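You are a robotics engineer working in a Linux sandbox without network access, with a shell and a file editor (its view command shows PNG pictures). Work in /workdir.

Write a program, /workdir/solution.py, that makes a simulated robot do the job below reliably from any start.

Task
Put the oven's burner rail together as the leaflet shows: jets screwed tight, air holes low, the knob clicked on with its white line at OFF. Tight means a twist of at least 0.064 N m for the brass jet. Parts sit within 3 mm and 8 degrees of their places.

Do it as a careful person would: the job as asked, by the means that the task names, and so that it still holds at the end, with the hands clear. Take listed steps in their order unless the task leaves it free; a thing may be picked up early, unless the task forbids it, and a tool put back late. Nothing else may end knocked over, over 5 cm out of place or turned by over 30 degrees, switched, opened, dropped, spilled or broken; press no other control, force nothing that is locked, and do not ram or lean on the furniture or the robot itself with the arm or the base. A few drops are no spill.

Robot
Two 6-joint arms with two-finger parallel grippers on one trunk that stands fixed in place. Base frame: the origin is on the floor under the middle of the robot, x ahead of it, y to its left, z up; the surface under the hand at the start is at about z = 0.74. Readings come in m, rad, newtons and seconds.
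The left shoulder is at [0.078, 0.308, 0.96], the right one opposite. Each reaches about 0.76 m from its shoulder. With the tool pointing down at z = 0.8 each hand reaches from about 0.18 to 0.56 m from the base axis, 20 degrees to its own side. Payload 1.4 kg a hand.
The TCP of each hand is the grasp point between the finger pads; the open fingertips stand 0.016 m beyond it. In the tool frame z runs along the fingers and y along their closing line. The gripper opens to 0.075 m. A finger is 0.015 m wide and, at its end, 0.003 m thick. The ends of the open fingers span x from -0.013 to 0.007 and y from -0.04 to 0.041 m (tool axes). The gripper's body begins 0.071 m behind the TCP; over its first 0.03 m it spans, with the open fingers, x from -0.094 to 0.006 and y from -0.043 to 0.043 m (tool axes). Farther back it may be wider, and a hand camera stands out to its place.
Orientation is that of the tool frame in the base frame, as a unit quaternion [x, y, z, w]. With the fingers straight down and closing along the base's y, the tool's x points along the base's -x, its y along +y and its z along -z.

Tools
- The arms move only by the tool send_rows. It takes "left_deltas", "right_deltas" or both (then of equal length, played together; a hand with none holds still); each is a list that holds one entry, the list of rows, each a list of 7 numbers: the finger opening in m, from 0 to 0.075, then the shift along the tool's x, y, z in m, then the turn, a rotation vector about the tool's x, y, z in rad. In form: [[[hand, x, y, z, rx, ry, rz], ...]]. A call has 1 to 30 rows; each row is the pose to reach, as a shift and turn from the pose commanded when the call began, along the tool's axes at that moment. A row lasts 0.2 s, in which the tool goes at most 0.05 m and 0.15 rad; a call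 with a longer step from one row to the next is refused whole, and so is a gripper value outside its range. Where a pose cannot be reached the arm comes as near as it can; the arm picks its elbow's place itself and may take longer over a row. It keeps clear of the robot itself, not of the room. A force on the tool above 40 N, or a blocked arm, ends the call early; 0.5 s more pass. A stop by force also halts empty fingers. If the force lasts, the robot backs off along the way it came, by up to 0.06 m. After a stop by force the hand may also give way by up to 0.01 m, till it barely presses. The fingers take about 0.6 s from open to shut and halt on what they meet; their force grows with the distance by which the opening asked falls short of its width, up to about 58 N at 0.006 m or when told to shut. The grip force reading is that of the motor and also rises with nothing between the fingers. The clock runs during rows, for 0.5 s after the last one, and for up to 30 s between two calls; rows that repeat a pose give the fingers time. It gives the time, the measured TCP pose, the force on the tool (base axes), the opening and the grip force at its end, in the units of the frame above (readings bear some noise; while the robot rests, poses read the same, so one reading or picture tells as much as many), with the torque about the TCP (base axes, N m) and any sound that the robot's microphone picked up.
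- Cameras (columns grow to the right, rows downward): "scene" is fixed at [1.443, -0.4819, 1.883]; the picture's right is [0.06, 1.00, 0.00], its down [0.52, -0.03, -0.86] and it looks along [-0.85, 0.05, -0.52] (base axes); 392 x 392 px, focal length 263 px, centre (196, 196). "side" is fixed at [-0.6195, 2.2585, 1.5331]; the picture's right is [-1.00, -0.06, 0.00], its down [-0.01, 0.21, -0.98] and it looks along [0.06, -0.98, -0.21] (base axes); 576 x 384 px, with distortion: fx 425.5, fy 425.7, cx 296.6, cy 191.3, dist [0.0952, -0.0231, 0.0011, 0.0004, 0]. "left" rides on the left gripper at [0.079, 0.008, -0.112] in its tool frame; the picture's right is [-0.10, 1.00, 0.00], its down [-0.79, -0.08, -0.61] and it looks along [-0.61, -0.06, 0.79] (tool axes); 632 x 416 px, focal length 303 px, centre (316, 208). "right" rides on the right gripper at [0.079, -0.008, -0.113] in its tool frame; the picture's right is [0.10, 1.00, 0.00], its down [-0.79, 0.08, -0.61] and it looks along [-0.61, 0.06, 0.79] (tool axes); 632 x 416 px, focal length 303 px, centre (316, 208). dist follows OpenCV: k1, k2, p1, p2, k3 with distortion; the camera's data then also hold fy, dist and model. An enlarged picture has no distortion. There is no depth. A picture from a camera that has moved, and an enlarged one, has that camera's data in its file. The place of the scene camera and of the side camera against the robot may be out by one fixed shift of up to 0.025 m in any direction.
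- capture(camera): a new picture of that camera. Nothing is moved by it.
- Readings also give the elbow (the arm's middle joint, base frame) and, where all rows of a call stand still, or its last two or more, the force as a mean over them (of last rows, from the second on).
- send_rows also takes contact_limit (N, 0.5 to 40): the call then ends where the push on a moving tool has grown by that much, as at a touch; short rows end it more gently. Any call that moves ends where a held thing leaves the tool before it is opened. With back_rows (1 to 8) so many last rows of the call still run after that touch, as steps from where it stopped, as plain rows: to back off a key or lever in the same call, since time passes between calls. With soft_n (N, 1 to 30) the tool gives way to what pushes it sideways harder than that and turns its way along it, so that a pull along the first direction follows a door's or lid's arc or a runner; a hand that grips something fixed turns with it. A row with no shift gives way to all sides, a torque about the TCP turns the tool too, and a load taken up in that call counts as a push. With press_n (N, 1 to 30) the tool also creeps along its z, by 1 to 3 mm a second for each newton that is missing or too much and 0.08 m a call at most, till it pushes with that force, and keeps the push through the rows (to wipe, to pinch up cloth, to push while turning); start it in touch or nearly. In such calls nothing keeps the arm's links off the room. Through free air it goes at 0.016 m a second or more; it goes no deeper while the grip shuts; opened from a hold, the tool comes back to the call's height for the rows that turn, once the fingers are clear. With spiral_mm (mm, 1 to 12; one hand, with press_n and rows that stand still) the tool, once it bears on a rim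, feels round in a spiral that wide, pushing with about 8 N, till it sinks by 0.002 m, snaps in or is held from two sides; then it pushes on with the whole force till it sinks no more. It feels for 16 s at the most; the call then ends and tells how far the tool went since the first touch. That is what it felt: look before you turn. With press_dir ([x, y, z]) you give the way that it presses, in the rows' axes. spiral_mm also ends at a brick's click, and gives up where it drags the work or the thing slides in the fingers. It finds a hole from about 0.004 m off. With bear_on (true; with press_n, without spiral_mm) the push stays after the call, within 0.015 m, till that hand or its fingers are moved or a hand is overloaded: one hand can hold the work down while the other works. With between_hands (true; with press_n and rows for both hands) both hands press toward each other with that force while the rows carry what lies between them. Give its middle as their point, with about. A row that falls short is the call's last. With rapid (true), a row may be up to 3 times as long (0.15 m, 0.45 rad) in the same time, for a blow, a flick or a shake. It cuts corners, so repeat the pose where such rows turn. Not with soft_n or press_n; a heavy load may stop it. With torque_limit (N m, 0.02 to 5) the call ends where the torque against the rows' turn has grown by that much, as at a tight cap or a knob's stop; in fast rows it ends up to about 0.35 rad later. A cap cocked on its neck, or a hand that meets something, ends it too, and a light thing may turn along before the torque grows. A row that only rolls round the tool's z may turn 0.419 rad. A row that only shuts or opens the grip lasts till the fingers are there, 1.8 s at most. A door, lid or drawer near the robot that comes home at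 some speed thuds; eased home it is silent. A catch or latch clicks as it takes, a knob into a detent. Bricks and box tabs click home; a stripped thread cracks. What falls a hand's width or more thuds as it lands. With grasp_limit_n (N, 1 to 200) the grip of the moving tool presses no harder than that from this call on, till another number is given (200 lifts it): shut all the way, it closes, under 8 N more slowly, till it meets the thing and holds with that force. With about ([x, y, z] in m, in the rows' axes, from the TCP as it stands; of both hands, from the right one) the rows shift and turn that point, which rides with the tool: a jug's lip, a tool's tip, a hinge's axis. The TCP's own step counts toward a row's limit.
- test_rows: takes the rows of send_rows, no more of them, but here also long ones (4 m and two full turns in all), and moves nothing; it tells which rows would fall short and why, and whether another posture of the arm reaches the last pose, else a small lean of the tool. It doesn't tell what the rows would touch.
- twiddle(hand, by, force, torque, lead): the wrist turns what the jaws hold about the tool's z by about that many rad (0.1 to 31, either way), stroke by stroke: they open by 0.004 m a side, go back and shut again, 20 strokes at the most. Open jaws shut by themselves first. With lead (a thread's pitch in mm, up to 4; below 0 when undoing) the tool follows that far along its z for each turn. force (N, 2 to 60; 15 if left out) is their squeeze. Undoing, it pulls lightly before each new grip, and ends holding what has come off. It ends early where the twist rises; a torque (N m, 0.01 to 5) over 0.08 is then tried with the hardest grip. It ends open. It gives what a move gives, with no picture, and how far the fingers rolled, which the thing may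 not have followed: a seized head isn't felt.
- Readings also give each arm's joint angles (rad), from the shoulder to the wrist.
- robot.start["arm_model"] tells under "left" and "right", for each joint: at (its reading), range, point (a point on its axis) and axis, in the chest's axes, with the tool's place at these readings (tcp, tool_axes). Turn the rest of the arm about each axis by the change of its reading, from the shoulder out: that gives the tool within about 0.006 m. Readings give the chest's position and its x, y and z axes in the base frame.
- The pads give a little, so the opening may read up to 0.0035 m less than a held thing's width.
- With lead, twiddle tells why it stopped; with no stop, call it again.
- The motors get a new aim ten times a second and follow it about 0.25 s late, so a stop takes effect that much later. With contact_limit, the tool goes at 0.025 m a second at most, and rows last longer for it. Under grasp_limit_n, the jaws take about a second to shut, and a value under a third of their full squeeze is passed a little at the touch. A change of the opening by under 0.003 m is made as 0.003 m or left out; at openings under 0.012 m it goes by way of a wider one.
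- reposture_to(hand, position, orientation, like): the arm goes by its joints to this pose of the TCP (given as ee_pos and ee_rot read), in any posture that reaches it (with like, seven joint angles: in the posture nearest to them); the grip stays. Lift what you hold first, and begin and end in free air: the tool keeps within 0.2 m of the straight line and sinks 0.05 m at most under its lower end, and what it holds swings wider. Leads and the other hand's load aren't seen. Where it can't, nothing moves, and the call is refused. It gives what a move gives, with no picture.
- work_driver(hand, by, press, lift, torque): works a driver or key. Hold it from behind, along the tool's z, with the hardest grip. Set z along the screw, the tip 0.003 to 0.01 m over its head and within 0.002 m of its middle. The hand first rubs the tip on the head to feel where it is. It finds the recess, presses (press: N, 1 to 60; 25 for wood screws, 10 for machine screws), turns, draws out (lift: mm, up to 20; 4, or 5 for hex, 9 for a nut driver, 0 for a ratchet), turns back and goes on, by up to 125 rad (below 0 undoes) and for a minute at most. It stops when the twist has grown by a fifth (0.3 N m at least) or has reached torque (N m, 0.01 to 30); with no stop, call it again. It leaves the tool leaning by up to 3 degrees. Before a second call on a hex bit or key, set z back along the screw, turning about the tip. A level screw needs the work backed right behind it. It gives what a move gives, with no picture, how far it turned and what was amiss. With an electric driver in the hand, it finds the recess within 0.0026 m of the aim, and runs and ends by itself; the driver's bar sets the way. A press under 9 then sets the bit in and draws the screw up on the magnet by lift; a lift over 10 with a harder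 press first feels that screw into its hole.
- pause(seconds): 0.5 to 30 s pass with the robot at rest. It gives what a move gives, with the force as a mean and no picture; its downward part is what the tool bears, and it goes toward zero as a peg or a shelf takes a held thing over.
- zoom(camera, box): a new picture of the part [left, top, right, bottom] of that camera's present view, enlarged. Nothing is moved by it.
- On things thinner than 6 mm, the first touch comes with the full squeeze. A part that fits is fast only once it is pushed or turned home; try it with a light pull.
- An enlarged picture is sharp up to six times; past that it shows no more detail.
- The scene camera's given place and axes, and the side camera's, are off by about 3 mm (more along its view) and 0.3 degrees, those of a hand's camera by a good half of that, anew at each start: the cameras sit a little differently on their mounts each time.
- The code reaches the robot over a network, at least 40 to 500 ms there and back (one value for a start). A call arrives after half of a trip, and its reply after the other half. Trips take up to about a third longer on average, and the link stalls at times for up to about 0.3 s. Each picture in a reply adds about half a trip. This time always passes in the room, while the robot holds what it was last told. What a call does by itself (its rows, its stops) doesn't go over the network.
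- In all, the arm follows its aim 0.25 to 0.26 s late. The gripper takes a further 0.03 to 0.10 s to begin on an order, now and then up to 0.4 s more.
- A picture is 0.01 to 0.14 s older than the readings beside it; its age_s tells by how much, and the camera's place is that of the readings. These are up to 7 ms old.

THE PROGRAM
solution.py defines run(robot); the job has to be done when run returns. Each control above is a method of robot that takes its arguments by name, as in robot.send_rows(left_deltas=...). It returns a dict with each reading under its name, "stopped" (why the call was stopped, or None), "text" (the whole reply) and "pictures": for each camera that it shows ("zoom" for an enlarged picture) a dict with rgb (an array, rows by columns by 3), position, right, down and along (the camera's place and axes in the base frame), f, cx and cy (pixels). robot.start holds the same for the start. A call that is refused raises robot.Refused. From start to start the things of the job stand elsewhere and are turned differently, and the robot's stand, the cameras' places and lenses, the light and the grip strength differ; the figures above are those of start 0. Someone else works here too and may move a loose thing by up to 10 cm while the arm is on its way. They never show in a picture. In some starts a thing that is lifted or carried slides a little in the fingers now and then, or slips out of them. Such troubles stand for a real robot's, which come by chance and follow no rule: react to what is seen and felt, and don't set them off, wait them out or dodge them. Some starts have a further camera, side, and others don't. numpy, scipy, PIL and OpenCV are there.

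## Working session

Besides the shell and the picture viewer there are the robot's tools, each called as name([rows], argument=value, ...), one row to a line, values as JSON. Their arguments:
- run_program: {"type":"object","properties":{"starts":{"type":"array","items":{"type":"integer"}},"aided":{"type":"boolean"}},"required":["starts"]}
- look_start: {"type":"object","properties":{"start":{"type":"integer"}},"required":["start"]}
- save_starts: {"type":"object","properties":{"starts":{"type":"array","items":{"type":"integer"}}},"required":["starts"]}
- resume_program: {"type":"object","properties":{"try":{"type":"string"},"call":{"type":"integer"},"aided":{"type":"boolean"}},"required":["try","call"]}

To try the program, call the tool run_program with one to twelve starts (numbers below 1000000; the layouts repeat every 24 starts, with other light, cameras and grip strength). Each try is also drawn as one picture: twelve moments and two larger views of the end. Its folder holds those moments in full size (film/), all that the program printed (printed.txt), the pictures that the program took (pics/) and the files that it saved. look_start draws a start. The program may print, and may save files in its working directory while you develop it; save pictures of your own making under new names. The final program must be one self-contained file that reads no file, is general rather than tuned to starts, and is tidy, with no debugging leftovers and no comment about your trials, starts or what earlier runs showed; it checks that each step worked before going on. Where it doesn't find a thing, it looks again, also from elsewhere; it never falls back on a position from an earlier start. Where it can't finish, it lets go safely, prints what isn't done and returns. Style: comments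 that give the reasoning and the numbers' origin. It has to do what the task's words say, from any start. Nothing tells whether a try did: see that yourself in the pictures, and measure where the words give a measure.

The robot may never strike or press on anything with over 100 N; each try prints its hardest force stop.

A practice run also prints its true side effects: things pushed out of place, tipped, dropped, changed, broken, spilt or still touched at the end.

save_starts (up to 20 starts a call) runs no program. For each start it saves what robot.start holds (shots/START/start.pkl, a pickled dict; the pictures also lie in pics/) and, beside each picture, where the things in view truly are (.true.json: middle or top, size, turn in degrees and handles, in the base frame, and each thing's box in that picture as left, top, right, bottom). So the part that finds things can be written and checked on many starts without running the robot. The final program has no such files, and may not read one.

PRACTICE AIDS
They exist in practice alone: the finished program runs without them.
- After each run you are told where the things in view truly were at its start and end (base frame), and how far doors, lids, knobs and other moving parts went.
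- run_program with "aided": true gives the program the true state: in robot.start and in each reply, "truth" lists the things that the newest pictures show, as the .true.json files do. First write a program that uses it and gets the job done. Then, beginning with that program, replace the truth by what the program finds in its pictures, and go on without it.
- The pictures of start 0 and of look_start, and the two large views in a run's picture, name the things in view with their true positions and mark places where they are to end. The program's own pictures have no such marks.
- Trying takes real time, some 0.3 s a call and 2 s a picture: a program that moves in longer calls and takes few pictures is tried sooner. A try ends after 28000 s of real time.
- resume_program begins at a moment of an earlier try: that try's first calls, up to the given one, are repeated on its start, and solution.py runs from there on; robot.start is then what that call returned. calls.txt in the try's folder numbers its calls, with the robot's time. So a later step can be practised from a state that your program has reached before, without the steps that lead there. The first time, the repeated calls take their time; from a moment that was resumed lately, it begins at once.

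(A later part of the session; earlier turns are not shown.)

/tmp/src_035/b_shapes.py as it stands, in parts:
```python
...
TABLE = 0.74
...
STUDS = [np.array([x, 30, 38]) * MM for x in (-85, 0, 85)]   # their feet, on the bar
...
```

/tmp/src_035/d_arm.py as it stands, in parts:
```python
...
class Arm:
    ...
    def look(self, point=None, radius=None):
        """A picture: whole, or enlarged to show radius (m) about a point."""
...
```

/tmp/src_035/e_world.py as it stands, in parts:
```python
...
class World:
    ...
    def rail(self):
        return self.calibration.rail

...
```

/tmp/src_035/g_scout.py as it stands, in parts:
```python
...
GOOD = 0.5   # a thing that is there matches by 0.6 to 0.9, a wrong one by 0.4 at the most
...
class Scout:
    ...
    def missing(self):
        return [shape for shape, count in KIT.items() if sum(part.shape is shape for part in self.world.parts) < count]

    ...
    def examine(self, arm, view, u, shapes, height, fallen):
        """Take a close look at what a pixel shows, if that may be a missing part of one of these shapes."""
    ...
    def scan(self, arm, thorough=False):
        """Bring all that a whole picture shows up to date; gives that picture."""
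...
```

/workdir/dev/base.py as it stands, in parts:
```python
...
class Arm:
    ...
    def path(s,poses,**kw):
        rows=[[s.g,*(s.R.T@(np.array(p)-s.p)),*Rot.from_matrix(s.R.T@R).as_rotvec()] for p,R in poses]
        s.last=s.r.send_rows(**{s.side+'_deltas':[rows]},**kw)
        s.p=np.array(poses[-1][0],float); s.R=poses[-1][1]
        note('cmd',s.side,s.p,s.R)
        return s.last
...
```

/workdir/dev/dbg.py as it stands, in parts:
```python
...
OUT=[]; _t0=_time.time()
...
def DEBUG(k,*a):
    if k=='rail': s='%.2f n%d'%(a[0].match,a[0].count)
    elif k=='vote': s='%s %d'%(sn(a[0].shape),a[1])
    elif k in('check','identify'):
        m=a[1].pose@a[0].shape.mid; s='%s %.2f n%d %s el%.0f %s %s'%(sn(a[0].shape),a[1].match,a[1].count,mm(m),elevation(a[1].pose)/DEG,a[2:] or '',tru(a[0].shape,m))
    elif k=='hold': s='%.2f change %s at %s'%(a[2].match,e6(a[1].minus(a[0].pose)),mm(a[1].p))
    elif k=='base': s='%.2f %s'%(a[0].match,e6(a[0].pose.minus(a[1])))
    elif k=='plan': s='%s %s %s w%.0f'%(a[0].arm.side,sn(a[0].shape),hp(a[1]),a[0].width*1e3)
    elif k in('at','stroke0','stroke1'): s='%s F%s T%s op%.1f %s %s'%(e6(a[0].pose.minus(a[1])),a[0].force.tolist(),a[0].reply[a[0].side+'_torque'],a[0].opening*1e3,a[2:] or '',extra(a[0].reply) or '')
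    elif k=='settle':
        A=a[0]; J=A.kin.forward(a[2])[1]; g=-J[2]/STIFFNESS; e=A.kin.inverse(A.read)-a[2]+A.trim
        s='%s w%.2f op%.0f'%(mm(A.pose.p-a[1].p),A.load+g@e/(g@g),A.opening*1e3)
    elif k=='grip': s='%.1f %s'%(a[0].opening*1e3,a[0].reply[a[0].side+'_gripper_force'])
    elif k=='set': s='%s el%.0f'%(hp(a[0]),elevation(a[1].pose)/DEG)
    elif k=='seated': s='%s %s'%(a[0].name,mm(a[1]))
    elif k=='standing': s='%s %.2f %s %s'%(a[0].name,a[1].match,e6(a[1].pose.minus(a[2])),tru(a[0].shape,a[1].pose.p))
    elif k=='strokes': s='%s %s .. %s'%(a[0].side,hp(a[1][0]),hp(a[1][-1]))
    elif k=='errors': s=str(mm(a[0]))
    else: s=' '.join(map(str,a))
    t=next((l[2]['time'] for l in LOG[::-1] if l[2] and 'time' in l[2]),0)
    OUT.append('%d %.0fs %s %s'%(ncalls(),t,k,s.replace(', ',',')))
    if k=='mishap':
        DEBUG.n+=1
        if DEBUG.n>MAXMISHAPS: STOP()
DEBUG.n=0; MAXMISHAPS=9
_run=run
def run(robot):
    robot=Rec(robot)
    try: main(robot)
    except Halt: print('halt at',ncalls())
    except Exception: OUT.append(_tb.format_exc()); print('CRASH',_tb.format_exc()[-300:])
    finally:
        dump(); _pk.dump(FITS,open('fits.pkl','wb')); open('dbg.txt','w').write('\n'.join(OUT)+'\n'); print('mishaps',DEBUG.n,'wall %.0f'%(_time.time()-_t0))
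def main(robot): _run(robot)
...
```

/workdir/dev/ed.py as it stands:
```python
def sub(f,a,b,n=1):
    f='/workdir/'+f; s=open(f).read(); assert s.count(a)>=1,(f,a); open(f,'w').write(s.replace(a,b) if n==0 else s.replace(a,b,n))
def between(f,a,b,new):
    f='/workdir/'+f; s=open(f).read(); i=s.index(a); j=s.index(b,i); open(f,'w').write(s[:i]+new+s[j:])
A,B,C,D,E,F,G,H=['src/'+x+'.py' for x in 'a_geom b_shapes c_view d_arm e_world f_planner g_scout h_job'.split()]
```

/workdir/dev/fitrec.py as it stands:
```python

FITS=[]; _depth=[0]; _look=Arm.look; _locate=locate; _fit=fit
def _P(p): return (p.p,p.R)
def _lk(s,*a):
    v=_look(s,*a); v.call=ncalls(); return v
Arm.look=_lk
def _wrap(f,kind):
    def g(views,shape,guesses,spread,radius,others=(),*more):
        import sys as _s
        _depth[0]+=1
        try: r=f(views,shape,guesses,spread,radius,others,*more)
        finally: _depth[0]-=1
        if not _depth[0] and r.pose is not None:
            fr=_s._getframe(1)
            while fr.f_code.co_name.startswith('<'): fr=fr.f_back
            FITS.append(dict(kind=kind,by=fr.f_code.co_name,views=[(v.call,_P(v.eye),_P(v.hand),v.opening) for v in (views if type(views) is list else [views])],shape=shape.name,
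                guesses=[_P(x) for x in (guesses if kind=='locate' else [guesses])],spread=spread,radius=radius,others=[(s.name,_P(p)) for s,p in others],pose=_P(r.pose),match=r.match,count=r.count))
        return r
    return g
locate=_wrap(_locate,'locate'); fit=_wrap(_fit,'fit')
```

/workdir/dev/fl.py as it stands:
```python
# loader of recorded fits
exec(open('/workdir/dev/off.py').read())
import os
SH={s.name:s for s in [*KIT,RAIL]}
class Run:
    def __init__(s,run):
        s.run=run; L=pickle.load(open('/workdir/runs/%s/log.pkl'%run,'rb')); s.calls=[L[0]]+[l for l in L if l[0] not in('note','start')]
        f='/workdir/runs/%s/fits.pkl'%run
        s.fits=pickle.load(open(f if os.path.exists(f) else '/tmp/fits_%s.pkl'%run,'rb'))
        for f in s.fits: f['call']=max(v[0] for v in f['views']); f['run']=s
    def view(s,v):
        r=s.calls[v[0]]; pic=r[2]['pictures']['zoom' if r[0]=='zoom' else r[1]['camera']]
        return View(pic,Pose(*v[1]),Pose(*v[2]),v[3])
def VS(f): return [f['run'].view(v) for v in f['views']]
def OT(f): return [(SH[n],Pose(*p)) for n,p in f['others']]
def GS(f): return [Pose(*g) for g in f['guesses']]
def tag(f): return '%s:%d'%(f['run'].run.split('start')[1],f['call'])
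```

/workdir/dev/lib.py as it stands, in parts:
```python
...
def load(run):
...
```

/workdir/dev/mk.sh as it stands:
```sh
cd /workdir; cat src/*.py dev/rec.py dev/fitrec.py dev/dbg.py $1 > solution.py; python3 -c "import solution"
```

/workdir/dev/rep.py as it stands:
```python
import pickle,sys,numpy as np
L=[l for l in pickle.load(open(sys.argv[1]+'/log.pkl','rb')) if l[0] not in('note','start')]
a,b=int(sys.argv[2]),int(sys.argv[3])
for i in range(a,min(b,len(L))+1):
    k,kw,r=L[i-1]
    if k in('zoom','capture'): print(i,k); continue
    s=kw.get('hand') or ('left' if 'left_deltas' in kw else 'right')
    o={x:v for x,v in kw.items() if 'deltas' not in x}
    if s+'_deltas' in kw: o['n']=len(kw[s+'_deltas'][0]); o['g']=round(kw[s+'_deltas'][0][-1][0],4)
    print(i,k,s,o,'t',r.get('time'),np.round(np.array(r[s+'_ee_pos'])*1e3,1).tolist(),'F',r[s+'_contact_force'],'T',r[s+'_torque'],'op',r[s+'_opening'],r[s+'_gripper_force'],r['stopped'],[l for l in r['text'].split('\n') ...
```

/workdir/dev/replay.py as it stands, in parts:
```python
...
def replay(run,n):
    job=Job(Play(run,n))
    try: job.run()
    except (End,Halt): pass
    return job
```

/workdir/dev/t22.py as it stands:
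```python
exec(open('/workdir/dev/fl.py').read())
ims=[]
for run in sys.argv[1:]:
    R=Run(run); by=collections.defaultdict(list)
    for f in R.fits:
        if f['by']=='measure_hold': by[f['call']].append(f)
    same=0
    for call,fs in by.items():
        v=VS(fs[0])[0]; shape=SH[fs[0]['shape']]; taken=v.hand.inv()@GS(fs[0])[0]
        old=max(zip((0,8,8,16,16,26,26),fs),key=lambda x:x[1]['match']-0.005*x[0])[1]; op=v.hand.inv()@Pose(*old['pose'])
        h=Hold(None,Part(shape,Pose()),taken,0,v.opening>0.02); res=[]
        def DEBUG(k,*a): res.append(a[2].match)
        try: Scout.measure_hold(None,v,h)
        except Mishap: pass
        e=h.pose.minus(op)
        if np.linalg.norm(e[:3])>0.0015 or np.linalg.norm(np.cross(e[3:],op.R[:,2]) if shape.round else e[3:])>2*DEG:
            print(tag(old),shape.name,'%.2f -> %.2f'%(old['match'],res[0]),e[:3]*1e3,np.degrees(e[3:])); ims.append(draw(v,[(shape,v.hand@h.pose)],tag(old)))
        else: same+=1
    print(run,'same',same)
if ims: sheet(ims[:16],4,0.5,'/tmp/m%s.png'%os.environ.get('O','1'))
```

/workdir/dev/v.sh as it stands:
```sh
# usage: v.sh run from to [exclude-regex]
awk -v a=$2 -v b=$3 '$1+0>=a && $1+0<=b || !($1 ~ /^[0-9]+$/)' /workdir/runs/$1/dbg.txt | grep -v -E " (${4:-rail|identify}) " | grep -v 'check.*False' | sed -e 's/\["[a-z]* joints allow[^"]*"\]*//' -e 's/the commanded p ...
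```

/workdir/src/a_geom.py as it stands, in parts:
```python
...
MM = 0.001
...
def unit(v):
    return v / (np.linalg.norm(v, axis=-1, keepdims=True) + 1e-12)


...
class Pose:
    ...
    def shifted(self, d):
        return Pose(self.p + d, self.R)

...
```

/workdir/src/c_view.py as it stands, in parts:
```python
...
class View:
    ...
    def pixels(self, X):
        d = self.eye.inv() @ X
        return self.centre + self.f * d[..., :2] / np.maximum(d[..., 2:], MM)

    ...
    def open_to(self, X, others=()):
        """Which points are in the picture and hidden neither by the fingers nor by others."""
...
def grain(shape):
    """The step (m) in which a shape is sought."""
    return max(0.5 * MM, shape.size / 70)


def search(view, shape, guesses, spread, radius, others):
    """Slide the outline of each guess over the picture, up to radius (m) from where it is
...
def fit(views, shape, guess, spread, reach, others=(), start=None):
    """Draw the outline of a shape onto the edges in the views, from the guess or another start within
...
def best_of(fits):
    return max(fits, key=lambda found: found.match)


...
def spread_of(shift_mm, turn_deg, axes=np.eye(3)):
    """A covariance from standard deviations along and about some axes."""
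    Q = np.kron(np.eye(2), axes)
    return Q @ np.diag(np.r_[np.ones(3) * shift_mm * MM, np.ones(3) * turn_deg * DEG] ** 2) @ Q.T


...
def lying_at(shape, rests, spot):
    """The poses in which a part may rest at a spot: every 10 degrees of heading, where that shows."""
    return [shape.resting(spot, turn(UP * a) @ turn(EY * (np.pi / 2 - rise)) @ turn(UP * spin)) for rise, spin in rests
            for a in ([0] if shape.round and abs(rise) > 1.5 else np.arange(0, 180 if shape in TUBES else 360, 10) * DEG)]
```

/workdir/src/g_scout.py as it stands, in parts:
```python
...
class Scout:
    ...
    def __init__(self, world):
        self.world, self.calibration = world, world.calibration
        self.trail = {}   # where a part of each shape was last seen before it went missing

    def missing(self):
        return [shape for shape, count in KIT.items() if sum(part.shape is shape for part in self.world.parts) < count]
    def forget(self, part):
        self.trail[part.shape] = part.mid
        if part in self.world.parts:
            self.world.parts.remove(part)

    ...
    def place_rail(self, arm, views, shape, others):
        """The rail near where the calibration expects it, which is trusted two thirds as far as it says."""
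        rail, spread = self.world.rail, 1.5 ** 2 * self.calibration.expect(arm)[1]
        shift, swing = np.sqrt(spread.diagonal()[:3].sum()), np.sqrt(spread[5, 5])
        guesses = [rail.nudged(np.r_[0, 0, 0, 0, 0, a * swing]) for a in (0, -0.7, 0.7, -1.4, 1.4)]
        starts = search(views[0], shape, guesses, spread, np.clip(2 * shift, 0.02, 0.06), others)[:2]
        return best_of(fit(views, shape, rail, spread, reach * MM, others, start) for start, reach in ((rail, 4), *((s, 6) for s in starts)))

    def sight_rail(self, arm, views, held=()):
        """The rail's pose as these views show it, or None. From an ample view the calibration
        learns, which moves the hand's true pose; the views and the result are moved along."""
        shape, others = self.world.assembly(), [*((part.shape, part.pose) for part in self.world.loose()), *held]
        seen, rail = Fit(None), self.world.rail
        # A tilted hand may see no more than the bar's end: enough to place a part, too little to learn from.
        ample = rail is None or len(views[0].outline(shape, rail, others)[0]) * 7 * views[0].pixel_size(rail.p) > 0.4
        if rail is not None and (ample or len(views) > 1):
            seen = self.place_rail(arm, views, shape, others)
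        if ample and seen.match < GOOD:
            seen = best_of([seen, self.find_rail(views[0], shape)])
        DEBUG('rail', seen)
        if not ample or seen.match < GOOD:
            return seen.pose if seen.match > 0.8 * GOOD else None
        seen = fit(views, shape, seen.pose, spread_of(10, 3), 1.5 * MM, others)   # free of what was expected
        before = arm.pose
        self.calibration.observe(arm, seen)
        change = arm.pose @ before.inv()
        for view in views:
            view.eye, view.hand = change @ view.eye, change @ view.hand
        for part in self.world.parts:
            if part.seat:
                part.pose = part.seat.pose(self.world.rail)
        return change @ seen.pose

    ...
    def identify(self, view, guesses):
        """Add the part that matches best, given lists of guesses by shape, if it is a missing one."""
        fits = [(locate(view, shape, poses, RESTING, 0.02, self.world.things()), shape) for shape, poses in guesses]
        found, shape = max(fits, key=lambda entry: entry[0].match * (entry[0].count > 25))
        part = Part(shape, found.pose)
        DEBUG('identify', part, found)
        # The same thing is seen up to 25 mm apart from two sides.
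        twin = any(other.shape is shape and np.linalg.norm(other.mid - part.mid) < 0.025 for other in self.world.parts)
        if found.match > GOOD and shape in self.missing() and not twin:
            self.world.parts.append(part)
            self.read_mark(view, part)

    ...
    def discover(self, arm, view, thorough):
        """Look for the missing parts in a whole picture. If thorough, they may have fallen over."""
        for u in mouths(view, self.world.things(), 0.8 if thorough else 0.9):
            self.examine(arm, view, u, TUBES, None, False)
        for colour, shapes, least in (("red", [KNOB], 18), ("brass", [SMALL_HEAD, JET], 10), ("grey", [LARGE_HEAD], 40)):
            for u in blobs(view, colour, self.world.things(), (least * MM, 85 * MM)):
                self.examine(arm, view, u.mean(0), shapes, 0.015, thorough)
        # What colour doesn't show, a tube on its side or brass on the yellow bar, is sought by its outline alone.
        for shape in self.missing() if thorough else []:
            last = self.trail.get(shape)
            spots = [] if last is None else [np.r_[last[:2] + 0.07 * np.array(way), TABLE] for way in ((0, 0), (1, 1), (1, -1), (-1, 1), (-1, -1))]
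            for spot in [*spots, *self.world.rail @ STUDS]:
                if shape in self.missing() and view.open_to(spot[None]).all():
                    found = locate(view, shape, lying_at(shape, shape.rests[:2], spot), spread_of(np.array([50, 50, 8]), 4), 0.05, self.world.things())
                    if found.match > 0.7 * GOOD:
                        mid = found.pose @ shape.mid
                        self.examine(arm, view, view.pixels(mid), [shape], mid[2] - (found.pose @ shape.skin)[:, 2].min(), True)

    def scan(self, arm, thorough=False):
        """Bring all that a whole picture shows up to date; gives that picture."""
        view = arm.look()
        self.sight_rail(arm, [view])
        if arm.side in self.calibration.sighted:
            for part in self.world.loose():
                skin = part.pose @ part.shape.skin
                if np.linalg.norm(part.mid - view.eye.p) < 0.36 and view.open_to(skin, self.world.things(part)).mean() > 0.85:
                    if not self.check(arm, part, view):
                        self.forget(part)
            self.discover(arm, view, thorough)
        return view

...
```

View /tmp/m1.png

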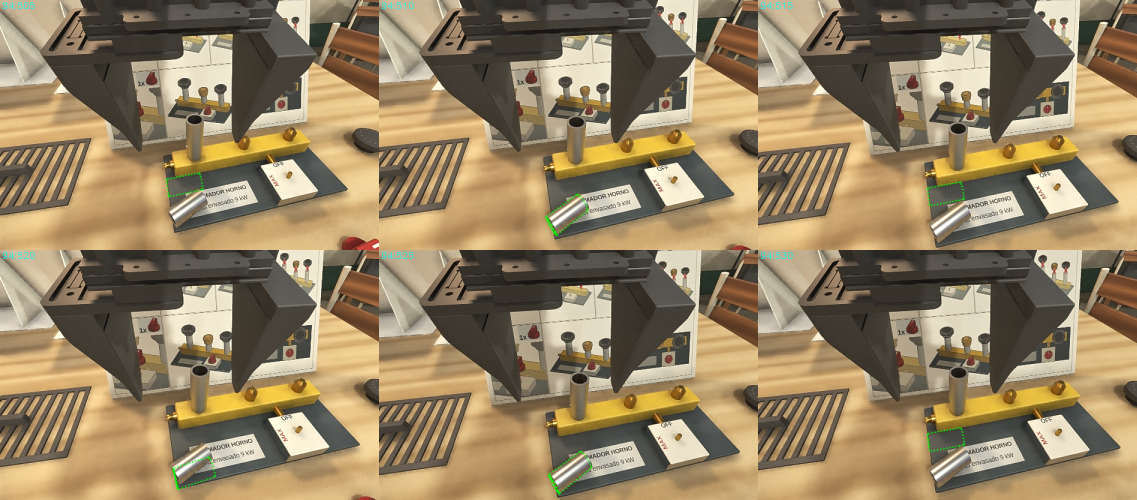

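```bash
cd /workdir; python3 - <<'E'
exec(open('/workdir/dev/ed.py').read())
between(G,'''        # What colour doesn't show, a tube on its side''','''    def scan(self''','''        for shape in self.missing() if thorough else []:
            self.trace(arm, view, shape)

    def trace(self, arm, view, shape):
        """What colour doesn't show, a tube on its side or brass on the yellow bar, is sought by its
        outline alone: round where it was lost, and on the rail. The best few places get a close look."""
        things, spread, last = self.world.things(), spread_of(np.array([50, 50, 8]), 4), self.trail.get(shape)
        spots = [] if last is None else [np.r_[last[:2] + 0.07 * np.array(way), TABLE] for way in ((0, 0), (1, 1), (1, -1), (-1, 1), (-1, -1))]
        fits = [fit([view], shape, pose, spread, 3.5 * grain(shape), things)
                for spot in [*spots, *self.world.rail @ STUDS] if view.open_to(spot[None]).all()
                for pose in search(view, shape, lying_at(shape, shape.rests[:2], spot), spread, 0.05, things)[:5]]
        tried = []
        for found in sorted(fits, key=lambda found: -found.match):
            mid = found.pose @ shape.mid
            if found.match > 0.7 * GOOD and len(tried) < 5 and all(np.linalg.norm(mid - other) > 0.015 for other in tried):
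                tried.append(mid)
                self.examine(arm, view, view.pixels(mid), [shape], mid[2] - (found.pose @ shape.skin)[:, 2].min(), True)

''')
sub(G,'''        self.trail = {}   # where a part of each shape was last seen before it went missing
''','''        self.trail = {}   # where a part of each shape was last seen before it went missing
        self.doubts = []  # all such places
''')
sub(G,'''        self.trail[part.shape] = part.mid
''','''        self.trail[part.shape] = part.mid
        self.doubts.append(part.mid)
''')
sub(G,'''        if found.match > GOOD and shape in self.missing() and not twin:
''','''        # Heads and knob match by over 0.7, and other squat things by up to 0.6. Where a part has
        # been given up before, it may have been such a look-alike.
        doubts = sum(np.linalg.norm(place - part.mid) < 0.025 for place in self.doubts)
        if found.match > GOOD + 0.14 * (shape.radius > 0.015) + 0.06 * min(doubts, 2) and shape in self.missing() and not twin:
''')
between(G,'''        return best_of(fit(views, shape, rail, spread, reach * MM''','''    def sight_rail''','''        best = best_of(fit(views, shape, rail, spread, reach * MM, others, start) for start, reach in ((rail, 4), *((s, 6) for s in starts)))
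        if best.match < 0.76:   # the search only slides the outline; the fit may have settled at a wrong distance
            sight = unit(best.pose.p - views[0].eye.p)
            best = best_of([best, *(fit(views, shape, rail, spread, 5 * MM, others, best.pose.shifted(sight * d * MM)) for d in (-8, 8))])
        return best

''')
E
cat > dev/rec.py <<'E'

import pickle as _pk, os as _os
LOG=[]; _stream=[]
def _log(e):
    """keeps the pictures on disk only"""
    if not _stream: _stream.append(open('log.stream','wb'))
    _pk.dump(e,_stream[0]); _stream[0].flush()
    LOG.append((e[0],e[1],{k:v for k,v in e[2].items() if k!='pictures'}))
class Rec:
    """logs all calls; with /workdir/replay.txt ('run N') the first N calls are answered from that run's log"""
    def __init__(s,robot):
        s._r=robot; s.start=robot.start; s.Refused=robot.Refused; s.old=[]
        if 'arm_model' not in robot.start or _os.path.exists('/workdir/replay.txt'):
            run,n=open('/workdir/replay.txt').read().split()
            L=_pk.load(open('/workdir/runs/'+run+'/log.pkl','rb')); s.start=L[0][2]
            s.old=[l for l in L if l[0] not in('note','start')][:int(n)]
        _log(('start',{},s.start))
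    def __getattr__(s,n):
        f=getattr(s._r,n)
        def g(**kw):
            if s.old:
                k,kw0,r=s.old.pop(0); assert k==n,('replay differs',ncalls(),k,n); kw=kw0
                if not s.old: print('--- live from call',ncalls()+1)
            else: r=f(**kw)
            _log((n,kw,r)); return r
        return g
def ncalls(): return len(LOG)-1
def dump():
    _stream[0].close(); f=open('log.stream','rb'); L=[_pk.load(f) for _ in LOG]
    _pk.dump(L,open('log.pkl','wb')); _os.remove('log.stream')
np.set_printoptions(linewidth=200,suppress=True,precision=1)
def show(e): return '%s mm %s deg'%(e[:3]*1e3,np.degrees(e[3:]))
E
sed -i 's/MAXMISHAPS=9/MAXMISHAPS=30/' dev/dbg.py
python3 - <<'E'
exec(open('/workdir/dev/ed.py').read())
sub('dev/dbg.py',"    if k=='mishap':\n","    if _stream: open('dbg.txt','a').write(OUT[-1]+'\\n')\n    if k=='mishap':\n")
sub('dev/dbg.py',"print('mishaps',DEBUG.n,'wall %.0f'%(_time.time()-_t0))","import resource; print('mishaps',DEBUG.n,'wall %.0f cpu %.0f mem %d'%(_time.time()-_t0,_time.process_time(),resource.getrusage(resource.RUSAGE_SELF).ru_maxrss/1e3))")
sub('dev/dbg.py',"        dump(); _pk","        import resource; print('mem',resource.getrusage(resource.RUSAGE_SELF).ru_maxrss//1000,end=' '); dump(); _pk")
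sub('dev/dbg.py',"import resource; print('mishaps',DEBUG.n,'wall %.0f cpu %.0f mem %d'%(_time.time()-_t0,_time.process_time(),resource.getrusage(resource.RUSAGE_SELF).ru_maxrss/1e3))","print('mishaps',DEBUG.n,'wall %.0f cpu %.0f'%(_time.time()-_t0,_time.process_time()))")
E
export OMP_NUM_THREADS=1; (python3 dev/t22.py 035_start75 035_start85 035_start94 > /tmp/o1.txt 2>&1 &) ; O=2 python3 dev/t22.py  035_start92 032_start65 035_start88; sleep 5; cat /tmp/o1.txt
```

```text
035_start92 same 37
65:456 long mixer tube 0.75 -> 0.65 [ 1.6  0.2 -1.3] [-0.1  1.1  0. ]
65:557 long mixer tube 0.50 -> 0.63 [19.5 -0.1 14.2] [0.2 6.1 0.3]
65:561 long mixer tube 0.52 -> 0.60 [20.8 -0.1 15.9] [ 0.1  4.3 -0.4]
65:573 long mixer tube 0.35 -> 0.69 [ 43.9   4.4 -17.8] [ 1.  37.7  2.8]
65:579 long mixer tube 0.39 -> 0.74 [ 37.3   0.6 -18.7] [ 1.3 33.7  2.7]
65:585 long mixer tube 0.48 -> 0.61 [ 30.4   3.5 -20.2] [ 0.6 32.8  2.5]
65:589 long mixer tube 0.42 -> 0.55 [ 29.2   3.7 -23.7] [ 0.  36.8  2.4]
65:601 long mixer tube 0.46 -> 0.77 [ 45.1  -0.5 -17.2] [ 0.3 32.6  0.5]
65:608 long mixer tube 0.35 -> 0.59 [ 31.3   5.4 -19.4] [-0.  36.6  0.5]
65:613 long mixer tube 0.45 -> 0.73 [ 35.5   6.1 -33.8] [ 0.1 47.6  1.2]
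65:684 long mixer tube 0.61 -> 0.60 [ 0.8  0.2 -1.3] [-0.3  2.6  0.1]
65:696 long mixer tube 0.71 -> 0.70 [-1.7 -0.1  1.7] [-0.1  0.   0.1]
032_start65 same 37
035_start88 same 42
035_start75 same 42
85:549 long mixer tube 0.82 -> 0.80 [-0.8 -0.1  1.5] [-0.1 -3.4 -0.1]
035_start85 same 38
035_start94 same 22
```

```bash
cd /workdir; W=200 sh dev/v.sh 035_start75 296 331; python3 dev/rep.py runs/035_start75 306 313 | cut -c1-600
```

```text
296 763s grip 16.7 38.2
297 764s set [281.1,118.7,760.9] az-45 t0 el0
300 775s settle [0.6,-1.0,0.6] w0.85 op17
301 775s hold 0.82 change [-0.3,0.0,-0.6] [0.0,0.7,0.0] at [-9.6,0.2,11.5]
302 779s at [1.5,-0.8,3.0] [-0.5,-0.5,-0.1] F[-3.6,2.8,0.6] T[-0.06,-0.03,0.0] op16.7  
306 783s check brje 0.68 n115 [282.2,118.1,749.5] el-0 (True,) true[290.0,118.0,749.0] y-135 t90
306 783s vote brje 1
306 783s plan right brje [278.4,121.8,761.1] az-45 t35 w18
312 822s mishap the arm fell short
313 824s plan right brje [280.7,122.9,760.6] az-45 t35 w18
318 853s mishap the arm fell short
319 854s plan right brje [281.9,122.2,760.6] az-45 t35 w18
324 880s mishap the arm fell short
325 882s plan right brje [281.9,121.9,760.6] az-44 t35 w18
330 910s mishap the arm fell short
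331 911s plan left brje [284.5,119.2,760.9] az-45 t20 w18
306 zoom
307 send_rows left {'n': 21, 'g': 0.036} t 811.9 [235.5, 504.0, 967.1] F [1.0, -0.1, -1.2] T [0.09, -0.01, 0.06] op 0.0357 0.0 None ["left joints allow a turn about the tool's z of: [1.222, -2.967]"]
308 send_rows right {'n': 29, 'g': 0.036} t 818.4 [267.7, 122.0, 821.0] F [-3.8, -9.2, -0.3] T [0.06, 0.08, 0.05] op 0.0357 0.1 None ["right joints allow a turn about the tool's z of: [0.0, 0.0]"]
309 pause right {'seconds': 0.6} t 819.5 [267.7, 121.6, 821.1] F [-3.3, -9.2, -1.2] T [0.07, 0.07, 0.02] op 0.0357 0.0 None []
310 capture
311 send_rows right {'n': 21, 'g': 0.036} t 821.3 [267.8, 121.6, 821.1] F [-3.0, -9.6, 0.3] T [0.05, 0.05, 0.01] op 0.0357 0.1 None ["right hand out of reach, approached as far as the arm can: row 1 (row 1: the arm would meet the robot's body; short by 0.011 m and 0.017 rad)", "right joints allow a turn about the tool's z of: [0.0, 0.0]"]
312 reposture_to right {'hand': 'right', 'position': [0.2678, 0.1216, 0.8211], 'like': [1.213, 1.087, 0.0, 0.826, 1.459, 2.089, 1.99], 'orientation': [0.3359015952467777, 0.8997364158395831, -0.10296983425719672, 0.2589241463360578]} t 822.1 [267.2, 121.9, 821.8] F [0.2, 0.0, 0.1] T [0.0, -0.02, -0.01] op 0.0357 0.0 None []
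313 send_rows right {'n': 4, 'g': 0.036} t 823.5 [258.5, 104.1, 854.5] F [2.6, 8.8, -1.6] T [0.03, -0.01, 0.05] op 0.0357 0.0 None ["right joints allow a turn about the tool's z of: [0.0, -0.175]"]
```

```bash
cd /workdir; sh dev/mk.sh; rm -rf runs/02[1-9]_* runs/030_* runs/031_*; ls runs | tr '\n' ' '
```

```text
002_start1 004_start0 005_start0 006_start1 007_start11 008_start12 009_start17 009_start21 009_start5 010_start17 010_start21 010_start5 011_start11 012_start11 013_start11 014_start11 015_start11 016_start11 017_start14 018_start14 019_start14 019_start25 019_start29 019_start35 019_start43 020_start50 020_start54 020_start55 020_start56 020_start57 020_start58 020_start59 020_start62 020_start63 020_start64 020_start65 020_start69 032_start55 032_start57 032_start59 032_start62 032_start65 032_start76 033_start62 034_start62 035_start74 035_start75 035_start78 035_start82 035_start85 035_start87 035_start88 035_start90 035_start92 035_start93 035_start94 035_start95 
```

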